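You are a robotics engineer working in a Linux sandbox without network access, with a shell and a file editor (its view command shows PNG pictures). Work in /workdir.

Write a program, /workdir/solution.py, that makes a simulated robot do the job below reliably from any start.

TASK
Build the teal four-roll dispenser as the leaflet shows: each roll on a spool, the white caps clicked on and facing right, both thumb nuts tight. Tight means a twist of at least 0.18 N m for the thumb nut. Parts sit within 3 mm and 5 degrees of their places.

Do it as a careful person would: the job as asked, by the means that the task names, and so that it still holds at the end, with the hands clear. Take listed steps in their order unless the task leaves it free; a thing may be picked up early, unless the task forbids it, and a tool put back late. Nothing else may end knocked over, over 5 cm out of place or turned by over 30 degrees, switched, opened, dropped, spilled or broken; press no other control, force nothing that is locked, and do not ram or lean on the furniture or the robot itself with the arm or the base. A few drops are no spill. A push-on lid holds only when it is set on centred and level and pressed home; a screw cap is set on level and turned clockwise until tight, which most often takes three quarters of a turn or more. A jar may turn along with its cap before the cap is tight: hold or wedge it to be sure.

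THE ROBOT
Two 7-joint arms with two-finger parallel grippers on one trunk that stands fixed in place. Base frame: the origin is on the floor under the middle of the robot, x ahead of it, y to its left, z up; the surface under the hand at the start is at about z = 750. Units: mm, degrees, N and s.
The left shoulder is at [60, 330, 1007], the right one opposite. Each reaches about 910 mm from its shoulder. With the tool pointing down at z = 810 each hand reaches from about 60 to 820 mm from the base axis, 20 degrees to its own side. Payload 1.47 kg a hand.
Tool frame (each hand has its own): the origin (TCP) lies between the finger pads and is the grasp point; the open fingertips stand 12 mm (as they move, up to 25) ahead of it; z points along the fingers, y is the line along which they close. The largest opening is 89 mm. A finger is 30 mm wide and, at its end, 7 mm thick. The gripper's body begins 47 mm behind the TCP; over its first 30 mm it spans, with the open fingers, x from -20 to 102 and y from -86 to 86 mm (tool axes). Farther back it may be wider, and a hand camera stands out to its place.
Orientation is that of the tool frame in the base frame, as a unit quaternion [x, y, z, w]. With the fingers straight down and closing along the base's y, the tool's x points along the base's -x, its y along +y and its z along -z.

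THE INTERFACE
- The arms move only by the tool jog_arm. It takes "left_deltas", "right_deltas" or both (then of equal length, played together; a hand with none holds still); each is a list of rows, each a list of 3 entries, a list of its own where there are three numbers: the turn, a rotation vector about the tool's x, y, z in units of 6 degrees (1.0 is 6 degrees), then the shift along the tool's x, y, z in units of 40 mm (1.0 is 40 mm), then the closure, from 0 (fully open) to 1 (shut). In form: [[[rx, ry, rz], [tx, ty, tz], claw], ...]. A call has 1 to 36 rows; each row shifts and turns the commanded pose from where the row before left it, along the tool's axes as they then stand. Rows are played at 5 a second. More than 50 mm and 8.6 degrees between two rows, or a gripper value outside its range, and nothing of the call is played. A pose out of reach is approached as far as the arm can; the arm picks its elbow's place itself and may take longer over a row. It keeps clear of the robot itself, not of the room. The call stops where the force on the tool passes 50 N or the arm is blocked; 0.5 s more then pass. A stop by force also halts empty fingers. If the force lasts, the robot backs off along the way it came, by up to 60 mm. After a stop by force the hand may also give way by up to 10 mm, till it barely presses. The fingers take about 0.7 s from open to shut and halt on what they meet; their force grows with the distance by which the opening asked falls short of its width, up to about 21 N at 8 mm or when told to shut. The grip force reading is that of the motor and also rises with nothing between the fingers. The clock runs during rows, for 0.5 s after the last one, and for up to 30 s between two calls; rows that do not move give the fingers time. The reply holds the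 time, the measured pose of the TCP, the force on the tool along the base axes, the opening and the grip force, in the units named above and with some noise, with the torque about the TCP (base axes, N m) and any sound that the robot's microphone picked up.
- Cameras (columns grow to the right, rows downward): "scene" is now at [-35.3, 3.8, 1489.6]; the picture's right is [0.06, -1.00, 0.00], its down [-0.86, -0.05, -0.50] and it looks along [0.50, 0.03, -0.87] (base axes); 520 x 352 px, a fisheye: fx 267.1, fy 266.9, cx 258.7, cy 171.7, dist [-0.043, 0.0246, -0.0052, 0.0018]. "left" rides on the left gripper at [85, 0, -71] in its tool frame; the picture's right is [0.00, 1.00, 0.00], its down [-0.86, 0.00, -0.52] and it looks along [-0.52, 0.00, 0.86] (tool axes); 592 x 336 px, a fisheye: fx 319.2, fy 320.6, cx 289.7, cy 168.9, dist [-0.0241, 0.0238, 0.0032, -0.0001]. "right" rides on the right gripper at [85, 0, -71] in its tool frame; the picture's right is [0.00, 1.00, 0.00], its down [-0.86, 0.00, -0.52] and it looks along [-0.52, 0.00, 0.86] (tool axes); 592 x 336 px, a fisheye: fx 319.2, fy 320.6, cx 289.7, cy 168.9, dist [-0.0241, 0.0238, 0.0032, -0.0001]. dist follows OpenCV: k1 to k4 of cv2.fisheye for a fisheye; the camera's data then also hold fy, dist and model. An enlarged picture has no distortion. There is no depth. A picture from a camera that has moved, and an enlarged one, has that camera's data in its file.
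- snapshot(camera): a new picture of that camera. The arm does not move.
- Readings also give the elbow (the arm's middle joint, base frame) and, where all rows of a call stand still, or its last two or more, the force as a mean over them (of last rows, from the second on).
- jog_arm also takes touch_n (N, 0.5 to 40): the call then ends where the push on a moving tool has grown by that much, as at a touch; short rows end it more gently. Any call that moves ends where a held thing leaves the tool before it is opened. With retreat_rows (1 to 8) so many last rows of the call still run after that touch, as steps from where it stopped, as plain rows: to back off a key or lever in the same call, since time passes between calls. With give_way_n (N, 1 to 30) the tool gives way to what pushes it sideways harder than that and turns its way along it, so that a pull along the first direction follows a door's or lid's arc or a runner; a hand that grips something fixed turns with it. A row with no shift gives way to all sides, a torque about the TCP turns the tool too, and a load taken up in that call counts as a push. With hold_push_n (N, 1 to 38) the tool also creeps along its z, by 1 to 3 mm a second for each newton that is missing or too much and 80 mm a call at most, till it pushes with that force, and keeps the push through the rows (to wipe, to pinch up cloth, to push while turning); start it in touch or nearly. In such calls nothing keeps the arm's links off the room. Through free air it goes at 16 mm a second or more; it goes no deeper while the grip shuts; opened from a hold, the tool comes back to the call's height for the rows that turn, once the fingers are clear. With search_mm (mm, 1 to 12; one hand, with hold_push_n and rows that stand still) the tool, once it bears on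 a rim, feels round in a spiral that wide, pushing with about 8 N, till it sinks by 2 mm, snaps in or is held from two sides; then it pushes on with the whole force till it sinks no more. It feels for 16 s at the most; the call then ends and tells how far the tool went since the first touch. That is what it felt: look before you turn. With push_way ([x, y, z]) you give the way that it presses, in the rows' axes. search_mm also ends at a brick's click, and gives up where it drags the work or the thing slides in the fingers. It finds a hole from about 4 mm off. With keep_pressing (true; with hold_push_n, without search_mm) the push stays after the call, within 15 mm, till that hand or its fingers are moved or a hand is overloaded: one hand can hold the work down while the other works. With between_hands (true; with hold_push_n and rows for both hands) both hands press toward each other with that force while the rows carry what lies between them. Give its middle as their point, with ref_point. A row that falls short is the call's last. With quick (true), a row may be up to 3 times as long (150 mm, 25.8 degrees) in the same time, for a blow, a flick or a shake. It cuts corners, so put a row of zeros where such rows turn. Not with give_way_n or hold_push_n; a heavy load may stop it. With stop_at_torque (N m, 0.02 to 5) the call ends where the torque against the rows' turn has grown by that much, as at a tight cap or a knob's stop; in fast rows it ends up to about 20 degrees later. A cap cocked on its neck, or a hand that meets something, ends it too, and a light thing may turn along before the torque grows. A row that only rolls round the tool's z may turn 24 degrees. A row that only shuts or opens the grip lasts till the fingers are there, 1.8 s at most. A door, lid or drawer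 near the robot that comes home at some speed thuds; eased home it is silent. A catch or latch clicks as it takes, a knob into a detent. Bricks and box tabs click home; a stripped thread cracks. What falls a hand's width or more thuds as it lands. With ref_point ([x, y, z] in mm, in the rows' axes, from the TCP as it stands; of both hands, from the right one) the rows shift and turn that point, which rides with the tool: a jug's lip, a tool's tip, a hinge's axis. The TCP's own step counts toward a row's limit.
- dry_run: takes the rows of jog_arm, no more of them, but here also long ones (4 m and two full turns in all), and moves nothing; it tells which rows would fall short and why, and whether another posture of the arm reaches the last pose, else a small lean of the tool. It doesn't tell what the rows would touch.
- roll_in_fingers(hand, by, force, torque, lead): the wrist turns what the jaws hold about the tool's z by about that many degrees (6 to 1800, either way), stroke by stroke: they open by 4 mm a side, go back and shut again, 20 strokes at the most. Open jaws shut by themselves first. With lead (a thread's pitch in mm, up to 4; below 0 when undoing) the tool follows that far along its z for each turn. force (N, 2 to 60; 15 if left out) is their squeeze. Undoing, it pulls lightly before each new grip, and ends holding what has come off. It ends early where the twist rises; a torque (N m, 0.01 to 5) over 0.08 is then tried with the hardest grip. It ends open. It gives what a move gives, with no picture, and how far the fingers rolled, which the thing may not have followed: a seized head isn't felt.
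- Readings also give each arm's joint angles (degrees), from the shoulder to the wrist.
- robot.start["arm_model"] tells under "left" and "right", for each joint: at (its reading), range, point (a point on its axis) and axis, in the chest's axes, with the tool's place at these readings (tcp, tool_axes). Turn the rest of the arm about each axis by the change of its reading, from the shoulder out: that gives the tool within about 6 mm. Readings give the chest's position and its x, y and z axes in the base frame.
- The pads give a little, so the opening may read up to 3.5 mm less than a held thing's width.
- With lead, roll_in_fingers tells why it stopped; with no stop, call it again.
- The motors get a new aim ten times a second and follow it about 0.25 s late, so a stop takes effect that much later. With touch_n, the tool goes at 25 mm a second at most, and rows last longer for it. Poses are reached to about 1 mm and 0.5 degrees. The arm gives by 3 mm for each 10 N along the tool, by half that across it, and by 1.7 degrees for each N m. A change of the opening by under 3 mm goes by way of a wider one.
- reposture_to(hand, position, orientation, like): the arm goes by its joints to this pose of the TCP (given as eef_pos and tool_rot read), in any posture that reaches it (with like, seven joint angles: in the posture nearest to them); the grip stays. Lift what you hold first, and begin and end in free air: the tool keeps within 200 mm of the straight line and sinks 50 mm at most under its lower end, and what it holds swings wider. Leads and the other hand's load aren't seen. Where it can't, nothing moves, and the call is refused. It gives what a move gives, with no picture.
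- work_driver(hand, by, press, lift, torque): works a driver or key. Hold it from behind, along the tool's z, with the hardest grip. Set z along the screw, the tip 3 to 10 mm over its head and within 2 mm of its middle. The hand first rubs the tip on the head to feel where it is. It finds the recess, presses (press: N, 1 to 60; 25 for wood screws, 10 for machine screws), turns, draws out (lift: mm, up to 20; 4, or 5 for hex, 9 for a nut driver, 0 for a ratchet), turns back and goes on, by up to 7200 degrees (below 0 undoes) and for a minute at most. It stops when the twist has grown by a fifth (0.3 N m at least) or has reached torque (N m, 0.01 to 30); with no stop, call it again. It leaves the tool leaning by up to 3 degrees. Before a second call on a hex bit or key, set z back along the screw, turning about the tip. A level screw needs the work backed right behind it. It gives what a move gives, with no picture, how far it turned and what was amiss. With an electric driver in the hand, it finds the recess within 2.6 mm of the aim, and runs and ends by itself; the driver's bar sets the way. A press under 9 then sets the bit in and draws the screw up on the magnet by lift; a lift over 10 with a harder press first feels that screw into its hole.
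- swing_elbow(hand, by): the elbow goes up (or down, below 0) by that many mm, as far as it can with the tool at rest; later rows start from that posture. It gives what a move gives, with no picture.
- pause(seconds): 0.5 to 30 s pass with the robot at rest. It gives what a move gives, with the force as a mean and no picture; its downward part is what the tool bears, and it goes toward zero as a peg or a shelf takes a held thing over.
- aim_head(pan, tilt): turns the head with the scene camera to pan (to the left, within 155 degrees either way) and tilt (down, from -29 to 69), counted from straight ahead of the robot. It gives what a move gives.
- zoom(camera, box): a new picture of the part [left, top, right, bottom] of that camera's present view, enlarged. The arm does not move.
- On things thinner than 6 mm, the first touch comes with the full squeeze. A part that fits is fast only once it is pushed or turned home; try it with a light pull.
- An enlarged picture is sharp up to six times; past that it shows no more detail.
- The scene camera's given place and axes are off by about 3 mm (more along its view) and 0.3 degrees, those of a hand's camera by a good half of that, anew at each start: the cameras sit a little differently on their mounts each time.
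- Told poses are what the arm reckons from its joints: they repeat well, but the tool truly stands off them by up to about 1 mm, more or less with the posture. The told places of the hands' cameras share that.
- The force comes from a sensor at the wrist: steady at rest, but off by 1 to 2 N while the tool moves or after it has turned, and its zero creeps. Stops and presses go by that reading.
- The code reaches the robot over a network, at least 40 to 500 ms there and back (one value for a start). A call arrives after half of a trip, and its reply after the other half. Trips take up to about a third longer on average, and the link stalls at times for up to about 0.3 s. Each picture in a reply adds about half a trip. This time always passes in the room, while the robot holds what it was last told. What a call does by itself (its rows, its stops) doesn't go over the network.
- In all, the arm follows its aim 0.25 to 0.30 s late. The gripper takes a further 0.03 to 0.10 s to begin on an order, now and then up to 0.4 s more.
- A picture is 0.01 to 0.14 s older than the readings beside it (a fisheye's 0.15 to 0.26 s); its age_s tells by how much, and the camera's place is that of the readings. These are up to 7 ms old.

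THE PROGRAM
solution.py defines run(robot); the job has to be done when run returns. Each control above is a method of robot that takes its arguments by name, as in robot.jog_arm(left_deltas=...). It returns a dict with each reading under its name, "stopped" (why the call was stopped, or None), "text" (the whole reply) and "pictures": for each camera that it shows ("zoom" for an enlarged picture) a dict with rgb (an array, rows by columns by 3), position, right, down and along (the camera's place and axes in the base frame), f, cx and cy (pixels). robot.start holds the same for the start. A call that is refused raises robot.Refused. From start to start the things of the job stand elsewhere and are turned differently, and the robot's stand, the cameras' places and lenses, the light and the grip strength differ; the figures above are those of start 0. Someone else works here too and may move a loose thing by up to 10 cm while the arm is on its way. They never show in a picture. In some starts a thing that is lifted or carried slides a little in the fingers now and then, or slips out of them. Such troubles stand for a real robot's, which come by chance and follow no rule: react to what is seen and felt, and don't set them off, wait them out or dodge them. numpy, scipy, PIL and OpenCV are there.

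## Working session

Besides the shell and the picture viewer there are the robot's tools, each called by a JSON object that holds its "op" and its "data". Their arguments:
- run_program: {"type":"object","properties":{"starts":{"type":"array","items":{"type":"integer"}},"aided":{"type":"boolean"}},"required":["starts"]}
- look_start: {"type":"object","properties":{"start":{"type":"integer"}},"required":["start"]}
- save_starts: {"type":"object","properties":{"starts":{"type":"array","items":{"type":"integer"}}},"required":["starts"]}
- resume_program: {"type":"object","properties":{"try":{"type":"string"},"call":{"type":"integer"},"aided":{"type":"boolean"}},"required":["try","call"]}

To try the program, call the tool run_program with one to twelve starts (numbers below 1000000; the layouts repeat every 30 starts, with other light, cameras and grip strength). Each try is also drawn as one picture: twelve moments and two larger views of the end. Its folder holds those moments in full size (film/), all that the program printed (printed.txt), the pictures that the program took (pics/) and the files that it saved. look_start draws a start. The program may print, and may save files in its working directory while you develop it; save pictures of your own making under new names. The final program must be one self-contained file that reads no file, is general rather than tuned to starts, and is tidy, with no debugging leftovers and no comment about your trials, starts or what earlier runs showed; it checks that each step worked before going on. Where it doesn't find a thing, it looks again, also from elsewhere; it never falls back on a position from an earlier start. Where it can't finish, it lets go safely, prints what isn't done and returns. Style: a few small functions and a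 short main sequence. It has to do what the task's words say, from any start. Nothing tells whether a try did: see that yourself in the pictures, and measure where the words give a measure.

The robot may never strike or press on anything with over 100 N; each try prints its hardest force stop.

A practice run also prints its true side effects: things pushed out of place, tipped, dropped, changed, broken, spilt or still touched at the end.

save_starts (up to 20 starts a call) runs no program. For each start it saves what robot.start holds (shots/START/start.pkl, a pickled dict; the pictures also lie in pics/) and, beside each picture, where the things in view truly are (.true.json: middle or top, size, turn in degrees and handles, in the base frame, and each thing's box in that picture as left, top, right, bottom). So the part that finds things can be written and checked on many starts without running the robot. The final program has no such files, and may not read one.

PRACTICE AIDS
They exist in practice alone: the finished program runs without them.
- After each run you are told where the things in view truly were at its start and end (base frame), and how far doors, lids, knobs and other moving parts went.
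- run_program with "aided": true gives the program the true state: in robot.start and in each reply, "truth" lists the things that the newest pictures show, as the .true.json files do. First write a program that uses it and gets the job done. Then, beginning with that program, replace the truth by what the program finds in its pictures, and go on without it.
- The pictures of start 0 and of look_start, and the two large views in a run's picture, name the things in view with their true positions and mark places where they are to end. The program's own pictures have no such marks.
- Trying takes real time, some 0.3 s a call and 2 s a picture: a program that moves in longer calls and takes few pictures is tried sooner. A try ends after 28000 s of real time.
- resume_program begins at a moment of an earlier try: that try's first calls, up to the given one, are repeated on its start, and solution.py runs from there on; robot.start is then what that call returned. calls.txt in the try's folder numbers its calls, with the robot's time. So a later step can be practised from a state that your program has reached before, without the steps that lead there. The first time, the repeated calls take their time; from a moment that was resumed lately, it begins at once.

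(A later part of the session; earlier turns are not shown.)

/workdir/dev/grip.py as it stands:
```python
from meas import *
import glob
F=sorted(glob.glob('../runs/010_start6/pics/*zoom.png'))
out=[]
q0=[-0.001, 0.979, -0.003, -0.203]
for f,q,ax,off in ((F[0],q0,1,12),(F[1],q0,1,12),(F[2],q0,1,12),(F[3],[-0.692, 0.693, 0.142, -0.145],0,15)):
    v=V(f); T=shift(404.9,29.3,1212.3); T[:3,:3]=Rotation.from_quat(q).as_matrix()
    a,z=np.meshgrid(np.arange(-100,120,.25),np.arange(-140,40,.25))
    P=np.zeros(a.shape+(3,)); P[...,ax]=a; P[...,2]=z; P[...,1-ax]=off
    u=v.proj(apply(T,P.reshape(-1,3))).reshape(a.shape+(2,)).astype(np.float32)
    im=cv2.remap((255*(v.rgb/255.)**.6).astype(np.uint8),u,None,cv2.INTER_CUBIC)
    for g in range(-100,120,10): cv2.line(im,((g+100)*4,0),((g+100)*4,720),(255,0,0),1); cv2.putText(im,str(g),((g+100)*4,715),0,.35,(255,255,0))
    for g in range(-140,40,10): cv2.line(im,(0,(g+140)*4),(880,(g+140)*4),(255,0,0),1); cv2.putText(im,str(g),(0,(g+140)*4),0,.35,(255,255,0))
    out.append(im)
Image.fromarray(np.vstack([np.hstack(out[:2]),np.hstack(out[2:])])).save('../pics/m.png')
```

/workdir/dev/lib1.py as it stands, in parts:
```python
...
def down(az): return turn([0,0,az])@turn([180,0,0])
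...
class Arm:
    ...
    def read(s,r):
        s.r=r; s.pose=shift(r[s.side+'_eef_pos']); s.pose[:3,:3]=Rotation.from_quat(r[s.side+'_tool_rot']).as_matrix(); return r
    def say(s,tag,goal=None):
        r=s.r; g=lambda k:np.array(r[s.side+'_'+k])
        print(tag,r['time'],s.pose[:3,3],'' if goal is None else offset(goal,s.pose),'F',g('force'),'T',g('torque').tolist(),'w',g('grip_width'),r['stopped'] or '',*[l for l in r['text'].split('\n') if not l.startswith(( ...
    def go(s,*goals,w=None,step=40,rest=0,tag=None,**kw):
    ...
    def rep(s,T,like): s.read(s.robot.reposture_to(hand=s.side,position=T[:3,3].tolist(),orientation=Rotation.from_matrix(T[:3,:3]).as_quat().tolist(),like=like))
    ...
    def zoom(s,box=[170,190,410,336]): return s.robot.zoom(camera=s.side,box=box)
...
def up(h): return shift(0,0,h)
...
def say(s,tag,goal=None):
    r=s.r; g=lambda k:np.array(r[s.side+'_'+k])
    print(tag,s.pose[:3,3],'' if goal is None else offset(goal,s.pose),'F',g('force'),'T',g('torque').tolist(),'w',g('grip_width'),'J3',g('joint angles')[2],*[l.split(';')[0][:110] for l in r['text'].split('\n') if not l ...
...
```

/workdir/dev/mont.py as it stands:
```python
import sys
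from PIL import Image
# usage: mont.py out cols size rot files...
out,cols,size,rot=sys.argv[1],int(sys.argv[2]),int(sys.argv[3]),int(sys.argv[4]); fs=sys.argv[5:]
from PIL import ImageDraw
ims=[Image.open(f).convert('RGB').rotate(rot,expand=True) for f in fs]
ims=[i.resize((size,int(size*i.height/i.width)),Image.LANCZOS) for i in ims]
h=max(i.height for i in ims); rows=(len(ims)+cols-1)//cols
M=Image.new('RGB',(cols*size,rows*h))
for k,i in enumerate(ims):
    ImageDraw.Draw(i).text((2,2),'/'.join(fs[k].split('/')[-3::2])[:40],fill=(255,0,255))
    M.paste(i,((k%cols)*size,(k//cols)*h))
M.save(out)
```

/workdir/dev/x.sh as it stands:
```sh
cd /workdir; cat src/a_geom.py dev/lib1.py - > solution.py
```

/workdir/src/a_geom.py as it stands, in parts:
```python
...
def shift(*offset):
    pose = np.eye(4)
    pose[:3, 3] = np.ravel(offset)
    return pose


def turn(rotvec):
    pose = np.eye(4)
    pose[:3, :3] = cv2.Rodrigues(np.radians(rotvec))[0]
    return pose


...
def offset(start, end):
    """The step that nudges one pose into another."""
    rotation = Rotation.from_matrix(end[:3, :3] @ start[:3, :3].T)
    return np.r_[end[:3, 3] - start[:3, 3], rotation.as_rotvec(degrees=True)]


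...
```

```bash
cd /workdir && head -9 runs/017_start0/printed.txt | cut -c1-260; python3 dev/mont.py pics/m.png 5 360 0 $(ls runs/017_start0/pics/*zoom.png | tail -10)
```

```text
ik [  36.5  -29.6    0.   157.1    0.    52.5 -143.5] 0.0
shut [298.9 153.7 773.3]  F [-4.8 -1.1 -0.7] T [0.08, -0.67, 0.06] w 57.6 J3 -0.7
hover [430.5 133.7 813.9] [ 0.5  0.7 -0.1  0.1  0.2  0.1] F [-4.4 -1.3 -1.4] T [0.11, -0.6, 0.06] w 57.6 J3 -5.7
touch [430.2 132.7 789.7] [ 0.2 -0.3  2.7  0.1 -0.2  0.1] F [-0.1 -0.2  0. ] T [0.02, 0.02, 0.01] w 57.6 J3 -5.3 stopped in row 14 (left hand): the force on the tool changed by as much as was asked
pull [429.8 132.7 792.9] [-0.4  0.   0.2 -0.1 -0.1 -0. ] F [-0.1  0.3 -0.5] T [-0.03, -0.01, -0.02] w 57.6 J3 -5.3
push [430.3 131.9 789.5] [ 0.5 -0.8  2.6  0.1  0.1  0. ] F [-2.5  1.9  7.1] T [0.03, 0.08, 0.0] w 57.6 J3 -5.2
shut [322.7  42.8 785.6]  F [-3.3 -0.5 -1. ] T [0.01, -0.45, 0.05] w 47.9 J3 -91.0
hover [366.5  79.9 855.2] [-63.5 -53.1  35.8   0.1   0.2   0.3] F [-3.3 -0.9 -1.1] T [0.07, -0.45, 0.04] w 47.9 J3 -63.2 left hand out of reach, approached as far as the arm can: row 4 (row 4: joint 2, 7 at its end (1 is at the sho
touch [369.7  84.6 850.3] [-60.3 -48.4  47.9   0.1   0.2   1.3] F [-0.1 -0.4  0. ] T [0.06, -0.01, -0.01] w 47.9 J3 -64.1 left hand out of reach, approached as far as the arm can: row 4 (row 4: joint 2, 7 at its end (1 is at the sho
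```

View /workdir/pics/m.png

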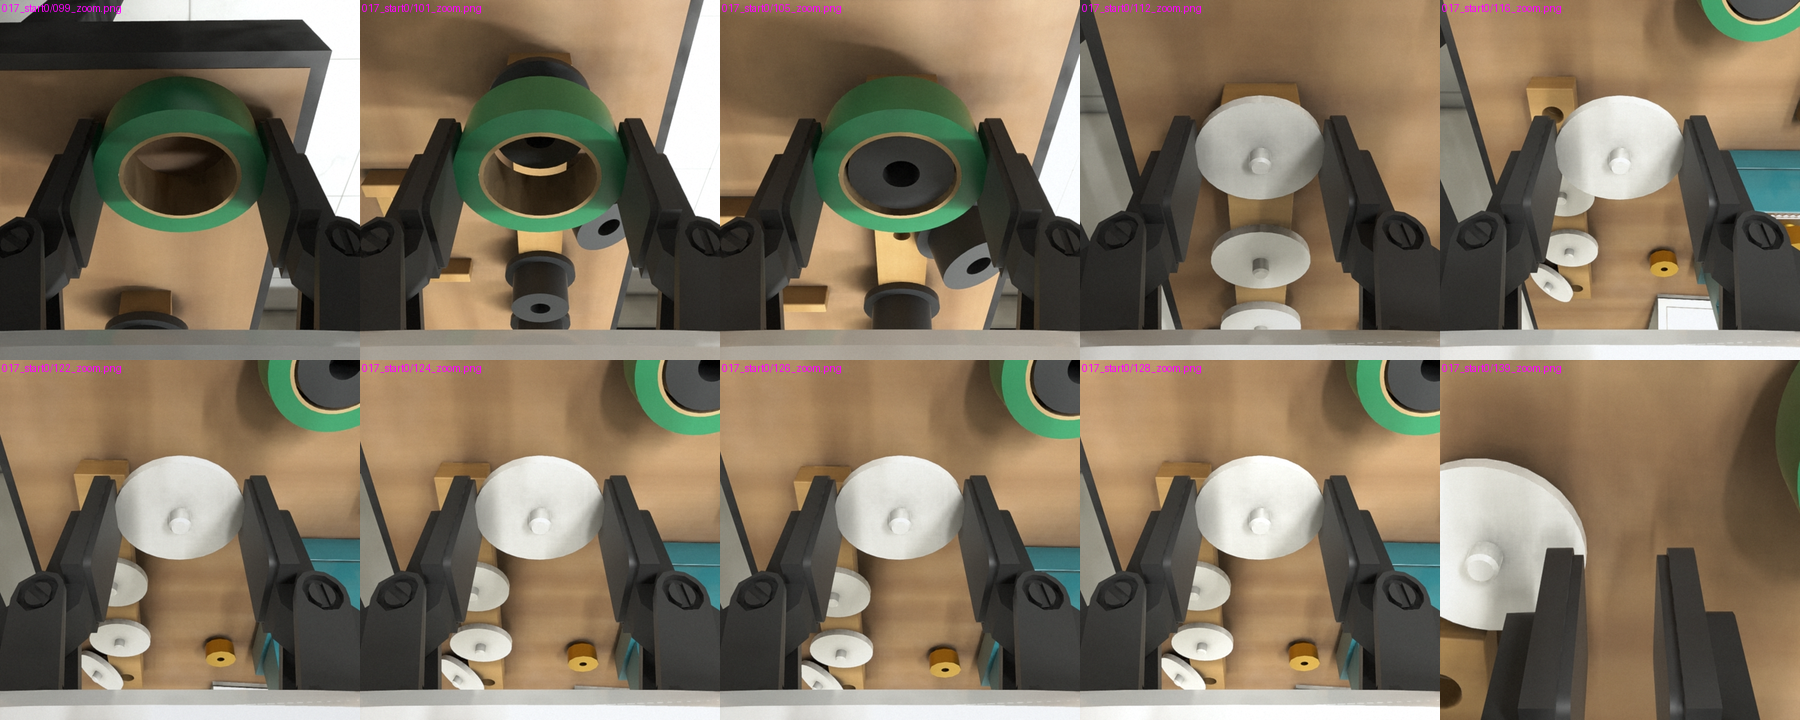

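```bash
cd /workdir && sed -n 72,90p runs/017_start0/calls.txt | tr '\n' ';'; sh dev/x.sh <<'EOF'
def run(robot):
    L,R=Arm(robot,'left'),Arm(robot,'right'); L.w=66
    B=[140,160,440,336]
    G=shift(323,43,785)@down(0); P=shift(430,133,805.4)@down(0)
    L.to(up(110)@G); L.go(up(30)@G,w=66); L.go(G,rest=1); L.go(w=0,rest=3,tag='shut')
    L.go(up(15)@G,step=6); L.go(up(70)@G,up(50)@P,up(14)@P,rest=1,tag='hover'); L.zoom(B)
    L.go(up(-3)@P,touch_n=3,step=2,tag='touch')
    if L.pose[2,3]>812: L.go(rest=10,hold_push_n=8,search_mm=4,tag='search')
    for f in (8,12,16): L.go(rest=5,hold_push_n=f,tag='push')
    L.zoom(B)
    L.go(up(4)@L.pose,step=1,tag='pull'); L.zoom(B); L.go(up(-8)@L.pose,touch_n=4,step=1,tag='push')
    L.go(w=66,rest=2); L.go(up(25)@P); L.go(w=14,rest=3); L.go(P,touch_n=4,step=2,tag='tips')
    for f in (20,30): L.go(rest=5,hold_push_n=f,tag='push')
    L.go(up(60)@P); L.zoom([200,100,380,280])
    S=shift(492,-109,843)@down(0)
    L.go(up(90)@P,up(40)@S,up(10)@S,w=16); L.go(up(-3)@S,touch_n=4,step=2,tag='tips')
    for f in (20,35): L.go(rest=5,hold_push_n=f,tag='push')
    G=shift(492,-109,825)@down(90); L.go(up(20)@S,up(40)@G); L.go(w=30,rest=1); L.go(G,touch_n=8,tag='at'); L.go(w=0,rest=3); L.go(up(5)@L.pose,touch_n=3,step=1,tag='pull'); L.go(G,touch_n=4); L.go(w=30,rest=2); L.go(up(80)@G)
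EOF
```

```text
72 264.9 s reposture_to;73 266.3 s jog_arm;74 267.4 s jog_arm;75 269.1 s jog_arm;76 269.2 s zoom;77 271.6 s jog_arm;78 271.8 s zoom;79 275.4 s jog_arm;80 276.7 s jog_arm;81 276.9 s zoom;82 278.9 s jog_arm;83 280.8 s jog_arm;84 282.0 s jog_arm;85 285.7 s jog_arm;86 286.8 s jog_arm;87 288.5 s jog_arm;88 288.6 s zoom;89 290.0 s jog_arm;90 291.7 s jog_arm;
```

{"op": "resume_program", "data": {"try": "017_start0", "call": 84}}

```text
start 0: the program ran to its end; ended at 338 s after 35 calls; force stops 0; side effects: none; picture: runs/018_start0/film.png
truly, at the start (base frame, mm): reel support middle [762.0, -122.0, 785.0], turned 180.0 degrees; reel support middle [720.0, -122.0, 785.0], turned 180.0 degrees; reel support middle [678.0, -122.0, 785.0], turned 180.0 degrees; tape spool middle [640.0, 133.0, 771.0], turned 180.0 degrees; orange tape roll middle [708.0, -33.0, 759.0], turned 180.0 degrees; tape spool middle [570.0, 133.0, 771.0], turned -180.0 degrees; green tape roll middle [298.0, 154.0, 759.0], turned -84.0 degrees; tape spool middle [497.0, 165.0, 765.0], turned 69.0 degrees; cream tape roll middle [817.0, 111.0, 759.0], turned -124.0 degrees; tape spool middle [430.0, 133.0, 771.0], turned -180.0 degrees; blue tape roll middle [794.0, -39.0, 759.0], turned -103.0 degrees; tear plate middle [533.0, 59.0, 764.0], turned 172.0 degrees; spool cap middle [323.0, 43.0, 765.0], turned -180.0 degrees; spool cap middle [323.0, -27.0, 765.0], turned 180.0 degrees; spool cap middle [323.0, -97.0, 765.0], turned 180.0 degrees; spool cap middle [299.0, -162.0, 761.0], turned -174.0 degrees
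truly, at the end (base frame, mm): reel support middle [762.0, -122.0, 785.0], turned 180.0 degrees; reel support middle [720.0, -122.0, 785.0], turned 180.0 degrees; reel support middle [492.0, -108.0, 787.0], turned -180.0 degrees; tape spool middle [640.0, 133.0, 771.0], turned 180.0 degrees; orange tape roll middle [708.0, -33.0, 759.0], turned 180.0 degrees; tape spool middle [570.0, 133.0, 771.0], turned -180.0 degrees; green tape roll middle [430.0, 132.0, 775.0], turned -83.0 degrees; tape spool middle [497.0, 165.0, 765.0], turned 69.0 degrees; cream tape roll middle [817.0, 111.0, 759.0], turned -124.0 degrees; tape spool middle [430.0, 132.0, 771.0], turned 179.0 degrees; blue tape roll middle [794.0, -39.0, 759.0], turned -103.0 degrees; tear plate middle [534.0, -9.0, 807.0], turned 180.0 degrees; spool cap middle [430.0, 132.0, 786.0], turned -180.0 degrees; spool cap middle [323.0, -27.0, 765.0], turned 180.0 degrees; spool cap middle [323.0, -97.0, 765.0], turned 180.0 degrees; spool cap middle [299.0, -162.0, 761.0], turned -174.0 degrees
 [-0.16, 0.8, -0.12] w 47.9 J3 3.4
hover [429.5 133.4 819.8] [-0.5  0.4  0.4  0.1  0.3  0.5] F [4.6 0.6 1.4] T [-0.02, 0.63, -0.06] w 47.9 J3 -5.6
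touch [430.6 133.  808.7] [ 0.6  0.   6.3  0.  -0.1 -0.1] F [-0.5  0.1 -0.2] T [0.0, -0.01, 0.0] w 47.9 J3 -5.5 heard: snap stopped in row 8 (left hand): the force on the tool changed by as much as was asked
push [430.8 132.7 808.4]  F [-3.6  1.7  6.6] T [0.01, 0.07, 0.01] w 47.9 J3 -5.4
push [430.8 132.5 808.4]  F [-5.3  3.1 11.1] T [0.02, 0.11, 0.01] w 47.9 J3 -5.4
push [430.9 132.6 808.2]  F [-5.6  3.7 14.9] T [0.13, 0.13, 0.0] w 47.9 J3 -5.4
pull [430.8 132.6 808.2] [-0.1  0.  -4.   0.   0.1 -0.1] F [-3.7  1.9  6.9] T [0.06, 0.03, 0.0] w 47.9 J3 -5.3
push [430.7 132.7 808.4] [-0.1  0.1  8.2  0.   0.   0. ] F [-0.8  0.5  0.5] T [0.0, -0.03, -0.01] w 47.9 J3 -5.3 stopped in row 3 (left hand): the force on the tool changed by as much as was asked
tips [429.8 132.7 814.8] [-0.2 -0.3  9.4  0.1 -0.  -0.1] F [0.1 0.  0.4] T [0.01, 0.02, 0.0] w 14.0 J3 -5.1 stopped in row 10 (left hand): the force on the tool changed by as much as was asked
push [430.1 132.  814.5]  F [-6.3  4.  19.7] T [0.2, 0.23, 0.01] w 14.8 J3 -5.0
push [430.3 131.8 814.4]  F [-10.6   4.9  30. ] T [0.28, 0.39, 0.01] w 15.5 J3 -5.0
STOP [430.7 133.  823. ] [  0.7   0.  -42.4   0.1  -0.   -0.1] F [0.3 0.1 0.6] T [-0.03, 0.02, 0.01] w 14.0 J3 -4.8 stopped in row 2 (left hand): the held thing left the tool
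tips [ 492.6 -109.3  843.2] [ 0.6 -0.3  3.2  0.1  0.2  0.1] F [-0.1 -0.2  0.6] T [0.0, -0.02, 0.0] w 15.8 J3 3.1 stopped in row 5 (left hand): the force on the tool changed by as much as was asked
push [ 493.  -110.   843.2]  F [-5.7  6.  20.5] T [0.3, 0.3, 0.0] w 17.3 J3 3.1
push [ 495.5 -110.4  843.8]  F [-8.1 11.  36. ] T [0.7, 0.52, -0.04] w 18.4 J3 2.9
STOP [ 492.  -109.4  843. ] [  0.   -0.4 -22.   -0.1  -0.1 -90.2] F [-0.3  0.   1.3] T [0.08, 0.03, -0.01] w 15.8 J3 3.2 stopped in row 3 (left hand): the held thing left the tool
at [ 494.7 -108.4  842.6] [  2.7   0.6  17.6  -0.1  -0.1 -64.5] F [-0.4  0.   0.7] T [-0.02, -0.04, 0.01] w 29.9 J3 -1.4 stopped in row 5 (left hand): the force on the tool changed by as much as was asked
pull [ 494.5 -108.1  847.6] [-0.2  0.3 -0.1  0.   0.   0. ] F [ 0.2 -0.2  0. ] T [0.03, 0.04, 0.0] w 0.0 J3 -1.4
STOP [ 494.3 -109.3  842.3] [  2.3  -0.3  17.3  -0.2  -0.2 -47.8] F [-0.2 -0.2  0.2] T [0.02, -0.03, 0.01] w 0.0 J3 -4.4 stopped in row 4 (left hand): the force on the tool changed by as much as was asked
```

```bash
cd /workdir && head -7 runs/018_start0/printed.txt | cut -c1-260; python3 dev/mont.py pics/m.png 4 400 0 $(ls runs/018_start0/pics/*zoom.png | tail -4)
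```

```text
ik [ 47.5  -9.8   0.  140.1  -0.   49.6  47.5] 0.0
shut [323.2  43.  788.2]  F [3.  3.5 8.7] T [-0.16, 0.8, -0.12] w 47.9 J3 3.4
hover [429.5 133.4 819.8] [-0.5  0.4  0.4  0.1  0.3  0.5] F [4.6 0.6 1.4] T [-0.02, 0.63, -0.06] w 47.9 J3 -5.6
touch [430.6 133.  808.7] [ 0.6  0.   6.3  0.  -0.1 -0.1] F [-0.5  0.1 -0.2] T [0.0, -0.01, 0.0] w 47.9 J3 -5.5 heard: snap stopped in row 8 (left hand): the force on the tool changed by as much as was asked
push [430.8 132.7 808.4]  F [-3.6  1.7  6.6] T [0.01, 0.07, 0.01] w 47.9 J3 -5.4
push [430.8 132.5 808.4]  F [-5.3  3.1 11.1] T [0.02, 0.11, 0.01] w 47.9 J3 -5.4
push [430.9 132.6 808.2]  F [-5.6  3.7 14.9] T [0.13, 0.13, 0.0] w 47.9 J3 -5.4
```

View /workdir/pics/m.png

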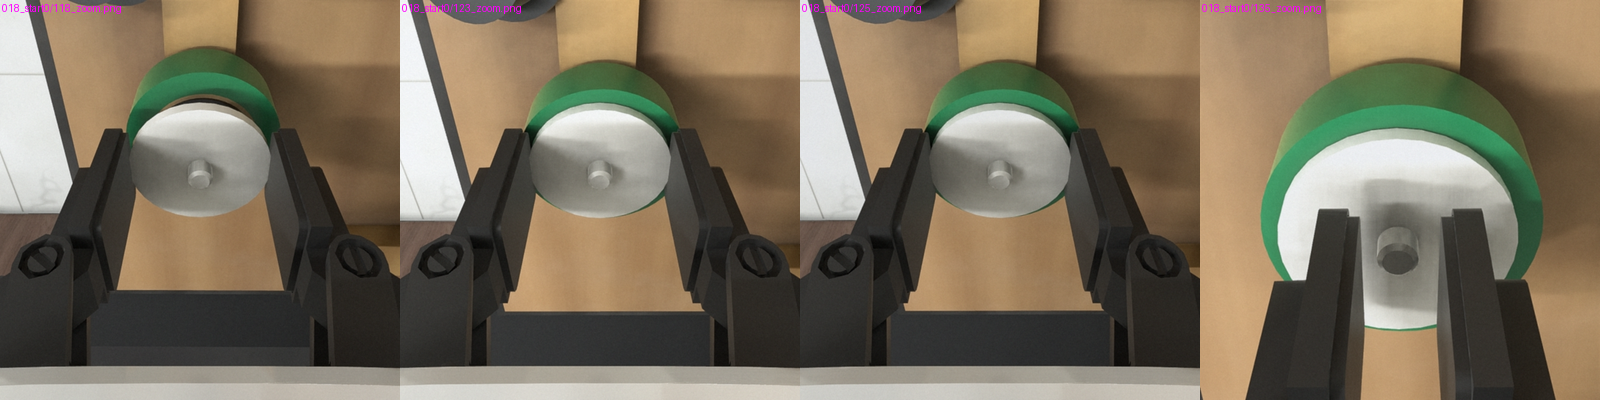

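```bash
cd /workdir && sed -n 100,112p runs/018_start0/calls.txt | tr '\n' ';'; sh dev/x.sh <<'EOF'
def run(robot):
    L,R=Arm(robot,'left'),Arm(robot,'right'); L.w=66
    B=[130,130,450,336]
    L.go(up(100)@L.pose)
    g=down(90)@turn([0,-42,0])@shift(4,0,-10)
    G=shift(430,132.5,775.5)@g
    P=shift(470.5,-108.5,806.5)@turn([0,-90,0])@turn([0,0,-90])@g
    print(G.round(2),P.round(2))
    L.to(up(130)@G); L.to(up(50)@G); L.go(w=68,rest=1); L.zoom(B); L.go(G,touch_n=8,tag='at'); L.go(w=0,rest=3,tag='shut'); L.zoom(B)
    L.go(up(15)@G,step=6); L.go(up(190)@G); L.to(up(160)@P); L.to(up(45)@P); L.say('hover',up(45)@P); L.zoom(B)
    L.go(up(-3)@P,touch_n=4,step=3,tag='touch'); L.zoom(B)
    if L.pose[2,3]>P[2,3]+3: L.go(rest=10,hold_push_n=8,search_mm=4,push_way=(-L.pose[2,:3]).tolist(),tag='search')
    L.go(w=68,rest=2); L.go(up(100)@P); L.zoom(B)
    N=shift(465,-8.5,840)@down(-30)
    L.to(up(100)@N); L.to(up(30)@N); L.go(w=40,rest=1); L.go(N,touch_n=8); L.go(w=0,rest=4,tag='nut'); L.zoom(B); print([k for k in L.r if 'right' not in k])
    for i in range(12): L.go(L.pose@turn([0,0,1.5 if i<8 else 4]),rest=3); print(round(offset(N,L.pose)[5],1),L.r['left_torque'],L.r['left_mean force'],L.r['left_grip_width'],L.r.get('heard'))
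    L.zoom(B); L.go(w=40,rest=2); L.go(up(60)@N)
EOF
```

```text
100 306.7 s jog_arm;101 307.7 s jog_arm;102 309.8 s jog_arm;103 312.5 s jog_arm;104 314.1 s jog_arm;105 315.8 s jog_arm;106 316.9 s jog_arm;107 317.0 s zoom;108 320.0 s jog_arm;109 322.1 s jog_arm;110 323.7 s jog_arm;111 325.4 s jog_arm;112 326.5 s jog_arm;
```

{"op": "resume_program", "data": {"try": "018_start0", "call": 106}}

```text
start 0: the program ran to its end; ended at 388 s after 40 calls; force stops 0; side effects: none; picture: runs/019_start0/film.png
truly, at the start (base frame, mm): reel support middle [762.0, -122.0, 785.0], turned 180.0 degrees; reel support middle [720.0, -122.0, 785.0], turned 180.0 degrees; reel support middle [678.0, -122.0, 785.0], turned 180.0 degrees; tape spool middle [640.0, 133.0, 771.0], turned 180.0 degrees; orange tape roll middle [708.0, -33.0, 759.0], turned 180.0 degrees; tape spool middle [570.0, 133.0, 771.0], turned -180.0 degrees; green tape roll middle [298.0, 154.0, 759.0], turned -84.0 degrees; tape spool middle [497.0, 165.0, 765.0], turned 69.0 degrees; cream tape roll middle [817.0, 111.0, 759.0], turned -124.0 degrees; tape spool middle [430.0, 133.0, 771.0], turned -180.0 degrees; blue tape roll middle [794.0, -39.0, 759.0], turned -103.0 degrees; tear plate middle [533.0, 59.0, 764.0], turned 172.0 degrees; spool cap middle [323.0, 43.0, 765.0], turned -180.0 degrees; spool cap middle [323.0, -27.0, 765.0], turned 180.0 degrees; spool cap middle [323.0, -97.0, 765.0], turned 180.0 degrees; spool cap middle [299.0, -162.0, 761.0], turned -174.0 degrees
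truly, at the end (base frame, mm): reel support middle [762.0, -122.0, 785.0], turned 180.0 degrees; reel support middle [720.0, -122.0, 785.0], turned 180.0 degrees; reel support middle [492.0, -108.0, 787.0], turned -180.0 degrees; tape spool middle [640.0, 133.0, 771.0], turned 180.0 degrees; orange tape roll middle [708.0, -33.0, 759.0], turned 180.0 degrees; tape spool middle [570.0, 133.0, 771.0], turned -180.0 degrees; green tape roll middle [460.0, -108.0, 831.0], turned -17.0 degrees; tape spool middle [497.0, 165.0, 765.0], turned 69.0 degrees; cream tape roll middle [817.0, 111.0, 759.0], turned -124.0 degrees; tape spool middle [460.0, -108.0, 836.0], turned 76.0 degrees; blue tape roll middle [794.0, -39.0, 759.0], turned -103.0 degrees; tear plate middle [534.0, -9.0, 807.0], turned 180.0 degrees; spool cap middle [458.0, -108.0, 821.0], turned 75.0 degrees; spool cap middle [323.0, -27.0, 765.0], turned 180.0 degrees; spool cap middle [323.0, -97.0, 765.0], turned 180.0 degrees; spool cap middle [299.0, -162.0, 761.0], turned -174.0 degrees
[[  0.    1.    0.  430. ]
 [  0.7  -0.   -0.7 142.2]
 [ -0.7   0.   -0.7 780.2]
 [  0.    0.    0.    1. ]] [[   0.7   -0.     0.7  465.8]
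 [  -0.    -1.    -0.  -108.5]
 [   0.7    0.    -0.7  816.2]
 [   0.     0.     0.     1. ]]
ik [  9.3  -8.3   0.  143.1  55.7  53.1  61.2] 0.0
ik [ 11.    3.7   0.  143.9  66.1  45.9  47.1] 0.0
at [431.7 141.6 784.8] [ 1.7 -0.6  4.5  0.1 -0.9 -0. ] F [-0.1 -0.4  7.5] T [-0.02, -0.32, 0.04] w 69.1 J3 1.6
shut [431.9 143.2 787.5]  F [-4.8  2.8 16.5] T [0.01, -0.39, 0.03] w 57.2 J3 1.5
ik [ 57.5  10.8   0.  114.2 -63.   44.7 100.8] 0.0
ik [ 56.4  22.5   0.  115.8 -77.4  39.4 119. ] 0.0
hover [ 465.9 -107.8  861.5] [ 0.2  0.7  0.3  0.2 -0.1  0.2] F [ 0.9 -1.1  0.3] T [0.14, 0.21, 0.1] w 57.2 J3 -0.9
touch [ 465.9 -108.8  855.5] [ 0.2 -0.3 42.3  0.3 -0.1  0.2] F [-0.1  0.4  0.8] T [-0.04, -0.02, -0.04] w 57.2 J3 -0.9 stopped in row 5 (left hand): the force on the tool changed by as much as was asked
search [ 466.2 -108.   854.4]  F [-1.   0.1  8.1] T [0.03, -0.15, 0.0] w 57.2 J3 -0.7 the left tool went since the first touch: [0.4, 1.0, -0.7]
ik [ 39.9  12.3   0.  106.2  -0.   61.5   9.9] 0.0
ik [ 39.9  17.1   0.  111.8  -0.   51.1   9.9] 0.0
nut [464.9  -8.2 840.6]  F [0.7 1.6 0.8] T [0.03, -0.02, 0.07] w 24.8 J3 1.4
['stopped', 'text', 'time', 'left_eef_pos', 'left_tool_rot', 'left_force', 'left_mean force', 'left_torque', 'left_grip_width', 'left_gripper_force', 'left_joint angles', 'left_elbow', "left joints allow a turn about the tool's z of", 'chest position', 'chest axes', 'head pan, tilt', 'pictures']
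-1.3 [0.02, 0.06, 0.18] [0.62, 2.69, 0.47] 24.8 None
-2.6 [0.16, -0.06, 0.19] [0.49, 2.65, 0.76] 25.2 None
-4.1 [0.07, -0.06, 0.2] [0.43, 2.47, 0.61] 25.2 None
-5.6 [0.15, -0.08, 0.15] [0.27, 2.5, 0.72] 25.2 None
-7.3 [0.09, -0.06, 0.16] [0.16, 2.74, 0.63] 25.6 None
-8.6 [0.06, 0.0, 0.21] [0.24, 2.63, 0.33] 25.6 None
-10.5 [0.08, -0.21, 0.1] [2.07, 1.09, 0.08] 25.6 None
-11.8 [-0.05, -0.03, 0.17] [1.06, 2.85, 0.1] 25.6 None
-15.7 [0.1, -0.12, 0.06] [0.91, 2.68, 0.32] 25.9 None
-20.1 [0.06, -0.15, 0.04] [0.22, 1.66, 0.15] 25.9 None
-24.1 [0.09, -0.12, 0.01] [-0.06, 0.47, 0.21] 25.6 None
-28.2 [-0.08, -0.04, 0.01] [-0.71, -0.04, 0.02] 25.6 None
```

```bash
cd /workdir && head -14 runs/019_start0/printed.txt | cut -c1-260; python3 dev/mont.py pics/m.png 4 450 0 $(ls runs/019_start0/pics/*zoom.png | tail -7)
```

```text
[[  0.    1.    0.  430. ]
 [  0.7  -0.   -0.7 142.2]
 [ -0.7   0.   -0.7 780.2]
 [  0.    0.    0.    1. ]] [[   0.7   -0.     0.7  465.8]
 [  -0.    -1.    -0.  -108.5]
 [   0.7    0.    -0.7  816.2]
 [   0.     0.     0.     1. ]]
ik [  9.3  -8.3   0.  143.1  55.7  53.1  61.2] 0.0
ik [ 11.    3.7   0.  143.9  66.1  45.9  47.1] 0.0
at [431.7 141.6 784.8] [ 1.7 -0.6  4.5  0.1 -0.9 -0. ] F [-0.1 -0.4  7.5] T [-0.02, -0.32, 0.04] w 69.1 J3 1.6
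shut [431.9 143.2 787.5]  F [-4.8  2.8 16.5] T [0.01, -0.39, 0.03] w 57.2 J3 1.5
ik [ 57.5  10.8   0.  114.2 -63.   44.7 100.8] 0.0
ik [ 56.4  22.5   0.  115.8 -77.4  39.4 119. ] 0.0
hover [ 465.9 -107.8  861.5] [ 0.2  0.7  0.3  0.2 -0.1  0.2] F [ 0.9 -1.1  0.3] T [0.14, 0.21, 0.1] w 57.2 J3 -0.9
```

View /workdir/pics/m.png

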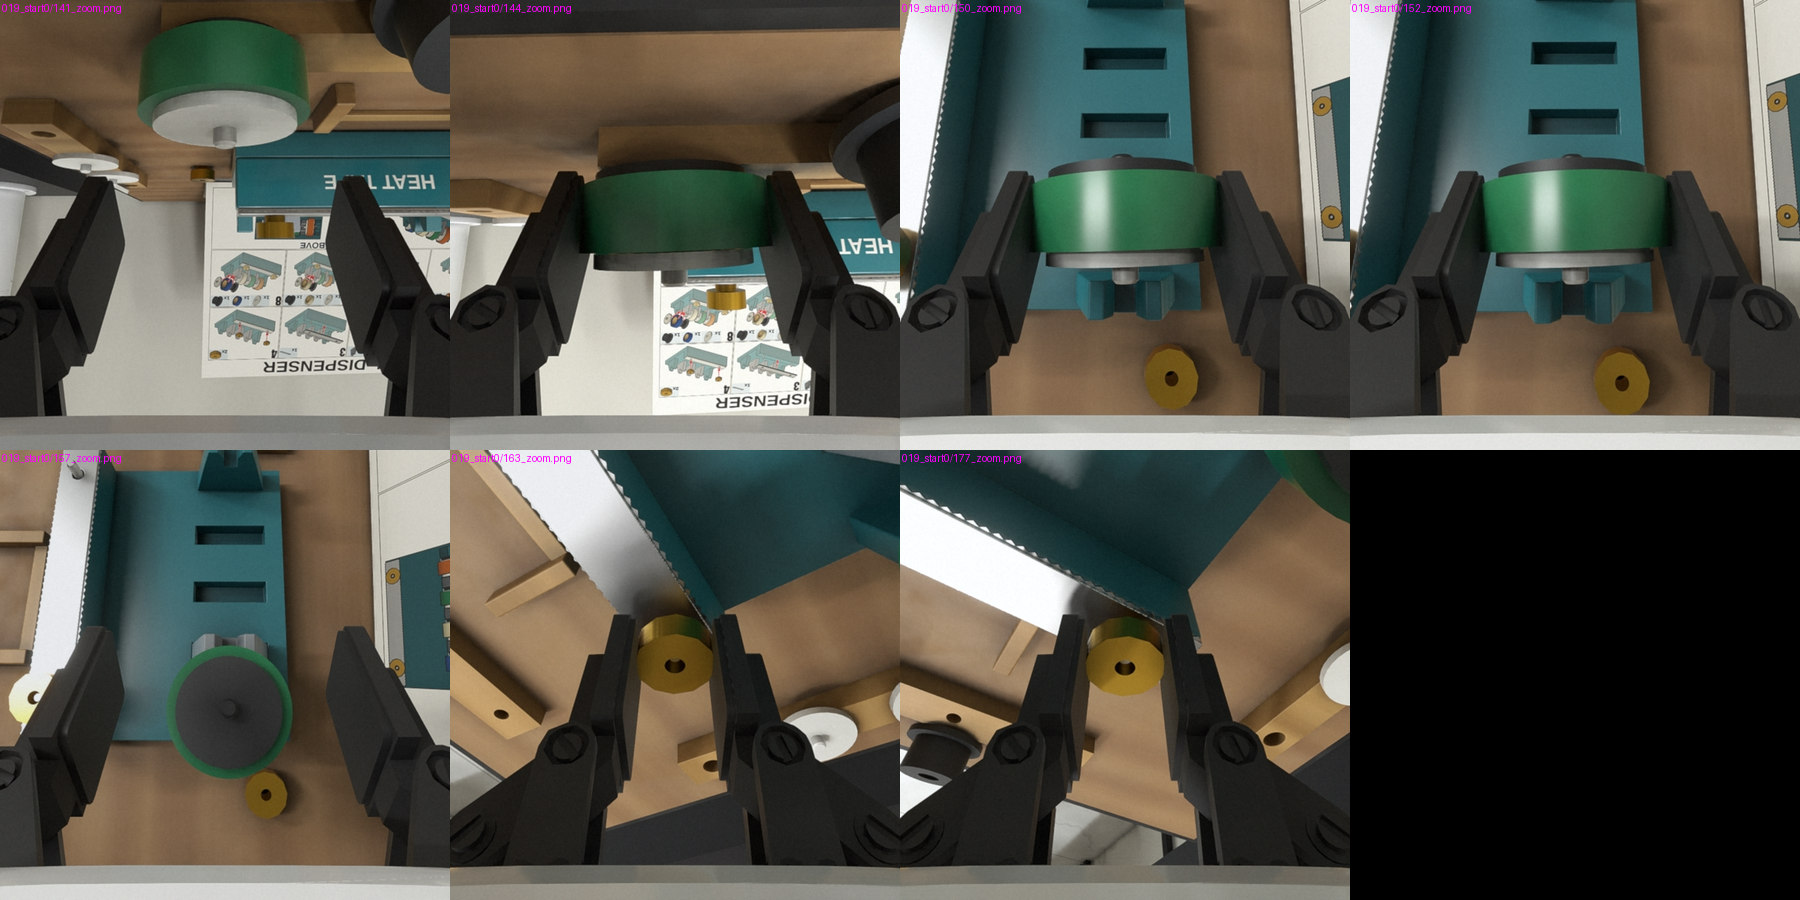

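```bash
cd /workdir && sed -n 124,134p runs/019_start0/calls.txt | tr '\n' ';'; sh dev/x.sh <<'EOF'
def run(robot):
    L=Arm(robot,'left'); L.w=0; N=L.pose.copy()
    for t in (.2,.25,.3,.35,.4,.5):
        L.go(w=36,rest=1); L.go(N,rest=1); L.go(w=0,rest=3)
        L.read(robot.jog_arm(left_deltas=[[[0,0,.25],[0,0,0],1]]*16,stop_at_torque=t)); L.say('t%.2f'%t,N)
    for t in (.3,.35,.45):
        L.go(w=36,rest=1); L.go(N,rest=1)
        L.read(robot.roll_in_fingers(hand='left',by=120,lead=1,torque=t)); L.say('roll',N)
    L.zoom()
EOF
```

```text
124 357.2 s jog_arm;125 357.4 s zoom;126 360.4 s reposture_to;127 361.6 s reposture_to;128 362.9 s jog_arm;129 364.8 s jog_arm;130 366.6 s jog_arm;131 366.8 s zoom;132 368.4 s jog_arm;133 370.0 s jog_arm;134 371.4 s jog_arm;
```

{"op": "resume_program", "data": {"try": "019_start0", "call": 130}}

```text
start 0: the program ran to its end; ended at 454 s after 34 calls; force stops 0; side effects: none; picture: runs/020_start0/film.png
truly, at the start (base frame, mm): reel support middle [762.0, -122.0, 785.0], turned 180.0 degrees; reel support middle [720.0, -122.0, 785.0], turned 180.0 degrees; reel support middle [678.0, -122.0, 785.0], turned 180.0 degrees; tape spool middle [640.0, 133.0, 771.0], turned 180.0 degrees; orange tape roll middle [708.0, -33.0, 759.0], turned 180.0 degrees; tape spool middle [570.0, 133.0, 771.0], turned -180.0 degrees; green tape roll middle [298.0, 154.0, 759.0], turned -84.0 degrees; tape spool middle [497.0, 165.0, 765.0], turned 69.0 degrees; cream tape roll middle [817.0, 111.0, 759.0], turned -124.0 degrees; tape spool middle [430.0, 133.0, 771.0], turned -180.0 degrees; blue tape roll middle [794.0, -39.0, 759.0], turned -103.0 degrees; tear plate middle [533.0, 59.0, 764.0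], turned 172.0 degrees; spool cap middle [323.0, 43.0, 765.0], turned -180.0 degrees; spool cap middle [323.0, -27.0, 765.0], turned 180.0 degrees; spool cap middle [323.0, -97.0, 765.0], turned 180.0 degrees; spool cap middle [299.0, -162.0, 761.0], turned -174.0 degrees
truly, at the end (base frame, mm): reel support middle [762.0, -122.0, 785.0], turned 180.0 degrees; reel support middle [720.0, -122.0, 785.0], turned 180.0 degrees; reel support middle [492.0, -108.0, 787.0], turned -180.0 degrees; tape spool middle [640.0, 133.0, 771.0], turned 180.0 degrees; orange tape roll middle [708.0, -33.0, 759.0], turned 180.0 degrees; tape spool middle [570.0, 133.0, 771.0], turned -180.0 degrees; green tape roll middle [461.0, -108.0, 831.0], turned -17.0 degrees; tape spool middle [497.0, 165.0, 765.0], turned 69.0 degrees; cream tape roll middle [817.0, 111.0, 759.0], turned -124.0 degrees; tape spool middle [461.0, -108.0, 836.0], turned 75.0 degrees; blue tape roll middle [794.0, -39.0, 759.0], turned -103.0 degrees; tear plate middle [534.0, -9.0, 807.0], turned 180.0 degrees; spool cap middle [459.0, -108.0, 821.0], turned 75.0 degrees; spool cap middle [323.0, -27.0, 765.0], turned 180.0 degrees; spool cap middle [323.0, -97.0, 765.0], turned 180.0 degrees; spool cap middle [299.0, -162.0, 761.0], turned -174.0 degrees
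t0.20 [464.9  -7.9 840.3] [  0.1   0.4  -0.1   0.3  -0.1 -23.7] F [-0.3  0.3  0.1] T [-0.06, -0.05, 0.08] w 25.6 J3 5.1
t0.25 [465.2  -8.3 839.9] [  0.4   0.   -0.5   0.    0.1 -24.1] F [-0.6  0.  -0.1] T [-0.02, -0.07, 0.07] w 25.6 J3 5.8
t0.30 [464.9  -8.1 840. ] [  0.1   0.2  -0.4  -0.1  -0.3 -23.8] F [-0.3 -0.1  0.3] T [-0.04, 0.0, 0.04] w 25.9 J3 6.2
t0.35 [464.8  -8.  840.7] [  0.    0.3   0.3  -0.2   0.2 -23.8] F [ 0.8  3.  -0.1] T [0.07, -0.09, 0.04] w 25.9 J3 6.8
t0.40 [465.1  -8.3 840.5] [  0.3   0.    0.1  -0.    0.  -23.6] F [-0.6 -0.3  0.1] T [-0.01, -0.05, 0.11] w 25.9 J3 4.5
t0.50 [464.8  -7.9 840.3] [  0.    0.4  -0.1  -0.   -0.1 -23.7] F [-0.2  0.1  0. ] T [-0.02, -0.03, 0.09] w 25.9 J3 5.0
roll [464.3  -8.  840.7] [  -0.5    0.3    0.3   -0.     0.2 -120. ] F [-3.  -0.3 -1.1] T [-0.02, -0.42, 0.05] w 36.7 J3 27.1 fingers rolled: 120.0 strokes: 2
roll [465.   -8.1 840.5] [   0.2    0.2    0.1   -0.1    0.4 -120.3] F [-3.5 -0.2 -1. ] T [-0.02, -0.48, 0.05] w 36.7 J3 31.5 fingers rolled: 120.0 strokes: 2
roll [464.7  -8.3 840.2] [  -0.1    0.    -0.2   -0.4    0.3 -119.6] F [-3.4 -0.4 -0.9] T [0.0, -0.46, 0.03] w 36.7 J3 31.9 fingers rolled: 120.0 strokes: 2
```

```bash
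cd /workdir && sh dev/x.sh <<'EOF'
def run(robot):
    L=Arm(robot,'left'); L.w=0; N=L.pose.copy()
    def pic(): L.go(w=40,rest=1); L.rep(N,ql); L.zoom([250,220,330,300])
    ql=list(L.r['left_joint angles']); pic()
    for a0,sp,n,t in ((0,.25,8,.12),(0,.25,8,.17),(-8,.25,12,.17),(-8,1,4,.2),(-8,1,12,.25),(-8,3,4,.25),(-8,3,4,.33)):
        L.go(N@turn([0,0,a0])); L.go(w=0,rest=3); a=(L.r['left_torque'][2],L.r['left_grip_width'],L.r['left_gripper_force'])
        L.read(robot.jog_arm(left_deltas=[[[0,0,sp],[0,0,0],1]]*n,stop_at_torque=t)); print(a0,sp,t,a,round(offset(N,L.pose)[5],1),L.r['left_torque'][2],L.r['left_grip_width'],L.r['left_gripper_force'],(L.r['stopped'] or '')[:90],L.r.get('heard')); pic()
EOF
```

```text
(no output)
```

{"op": "resume_program", "data": {"try": "019_start0", "call": 130}}

```text
start 0: the program ran to its end; ended at 411 s after 45 calls; force stops 0; side effects: none; picture: runs/021_start0/film.png
truly, at the start (base frame, mm): reel support middle [762.0, -122.0, 785.0], turned 180.0 degrees; reel support middle [720.0, -122.0, 785.0], turned 180.0 degrees; reel support middle [678.0, -122.0, 785.0], turned 180.0 degrees; tape spool middle [640.0, 133.0, 771.0], turned 180.0 degrees; orange tape roll middle [708.0, -33.0, 759.0], turned 180.0 degrees; tape spool middle [570.0, 133.0, 771.0], turned -180.0 degrees; green tape roll middle [298.0, 154.0, 759.0], turned -84.0 degrees; tape spool middle [497.0, 165.0, 765.0], turned 69.0 degrees; cream tape roll middle [817.0, 111.0, 759.0], turned -124.0 degrees; tape spool middle [430.0, 133.0, 771.0], turned -180.0 degrees; blue tape roll middle [794.0, -39.0, 759.0], turned -103.0 degrees; tear plate middle [533.0, 59.0, 764.0], turned 172.0 degrees; spool cap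 middle [323.0, 43.0, 765.0], turned -180.0 degrees; spool cap middle [323.0, -27.0, 765.0], turned 180.0 degrees; spool cap middle [323.0, -97.0, 765.0], turned 180.0 degrees; spool cap middle [299.0, -162.0, 761.0], turned -174.0 degrees
truly, at the end (base frame, mm): reel support middle [762.0, -122.0, 785.0], turned 180.0 degrees; reel support middle [720.0, -122.0, 785.0], turned 180.0 degrees; reel support middle [492.0, -109.0, 787.0], turned -180.0 degrees; tape spool middle [640.0, 133.0, 771.0], turned 180.0 degrees; orange tape roll middle [708.0, -33.0, 759.0], turned 180.0 degrees; tape spool middle [570.0, 133.0, 771.0], turned -180.0 degrees; green tape roll middle [460.0, -108.0, 831.0], turned -17.0 degrees; tape spool middle [497.0, 165.0, 765.0], turned 69.0 degrees; cream tape roll middle [817.0, 111.0, 759.0], turned -124.0 degrees; tape spool middle [460.0, -108.0, 836.0], turned 76.0 degrees; blue tape roll middle [794.0, -39.0, 759.0], turned -103.0 degrees; tear plate middle [534.0, -9.0, 807.0], turned 180.0 degrees; spool cap middle [323.0, -27.0, 765.0], turned 180.0 degrees; spool cap middle [323.0, -97.0, 765.0], turned 180.0 degrees; spool cap middle [299.0, -162.0, 761.0], turned -174.0 degrees; thumb nut middle [465.0, -9.0, 816.0], turned 178.0 degrees
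0 0.25 0.12 (0.04, 24.8, 21.2) 0.2 0.08 24.8 20.5 stopped in row 2 (left hand): the torque grew by the amount asked; the commanded pose is n None
0 0.25 0.17 (0.12, 24.8, 21.0) 0.5 0.06 24.8 20.8 stopped in row 2 (left hand): the torque grew by the amount asked; the commanded pose is n None
-8 0.25 0.17 (-0.07, 24.5, 20.4) 5.1 -0.13 24.1 21.1 stopped in row 4 (left hand): the torque grew by the amount asked; the commanded pose is n None
-8 1 0.2 (-0.04, 24.5, 21.2) 4.7 0.01 24.1 21.1 stopped in row 2 (left hand): the torque grew by the amount asked; the commanded pose is n None
-8 1 0.25 (-0.07, 24.5, 21.0) 4.4 0.07 24.1 21.2 stopped in row 3 (left hand): the torque grew by the amount asked; the commanded pose is n None
-8 3 0.25 (-0.11, 24.5, 21.0) 1.2 0.12 24.8 20.5 stopped in row 2 (left hand): the torque grew by the amount asked; the commanded pose is n None
-8 3 0.33 (-0.08, 24.5, 21.0) -64.2 0.11 25.9 20.7  None
```

```bash
cd /workdir && python3 dev/mont.py pics/m.png 4 350 0 $(ls runs/021_start0/pics/*zoom.png | tail -8)
```

```text
(no output)
```

View /workdir/pics/m.png

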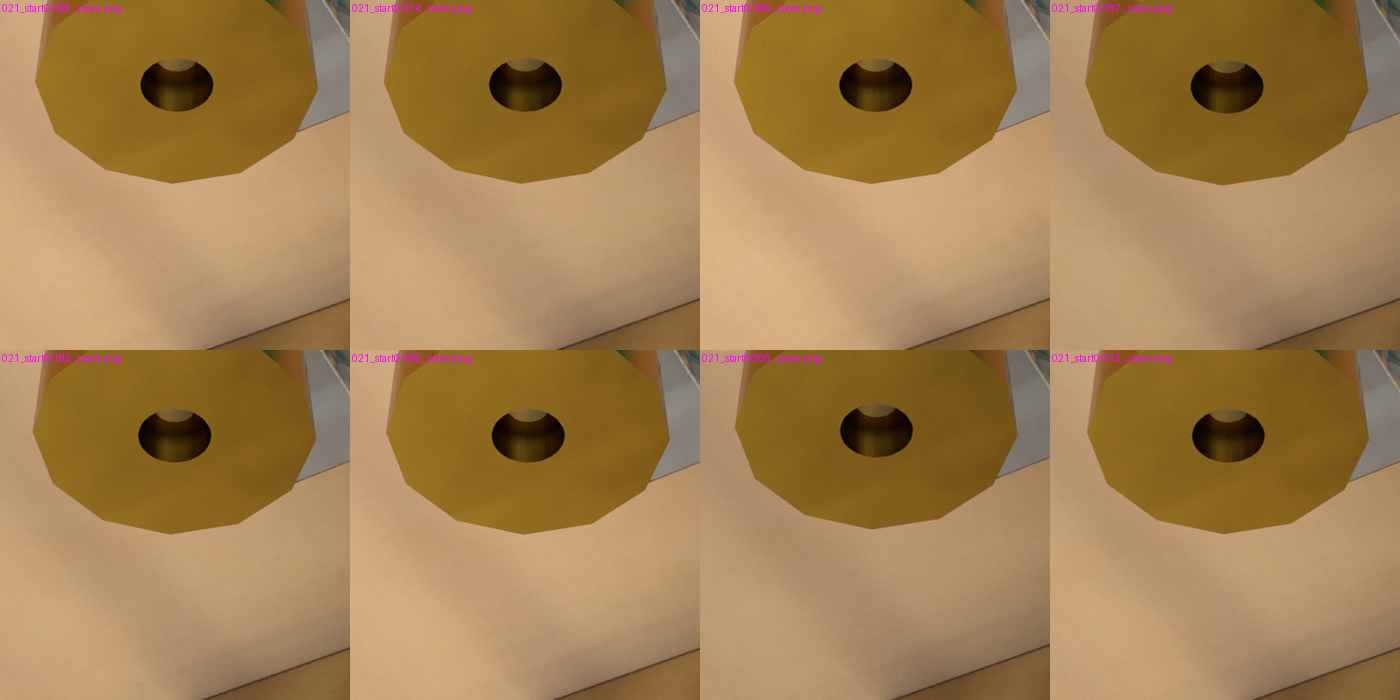

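```bash
cd /workdir/dev && python3 grip.py && python3 - <<'EOF'
from PIL import Image
import numpy as np
m=Image.open('../pics/m.png'); side=m.crop((0,0,880,720))
def g(f,b): 
    a=np.array(Image.open(f).convert('RGB').crop(b))/255.; return Image.fromarray((255*a**.5).astype('uint8')).resize((int((b[2]-b[0])*720/(b[3]-b[1])),720),Image.BICUBIC)
a=g('../runs/019_start0/pics/157_zoom.png',(410,200,592,480)); b=g('../runs/016_start0/pics/082_zoom.png',(370,100,592,480))
M=Image.new('RGB',(880+a.width+b.width,720)); M.paste(side,(0,0)); M.paste(a,(880,0)); M.paste(b,(880+a.width,0)); M.save('../pics/m.png')
EOF
```

```text
(no output)
```

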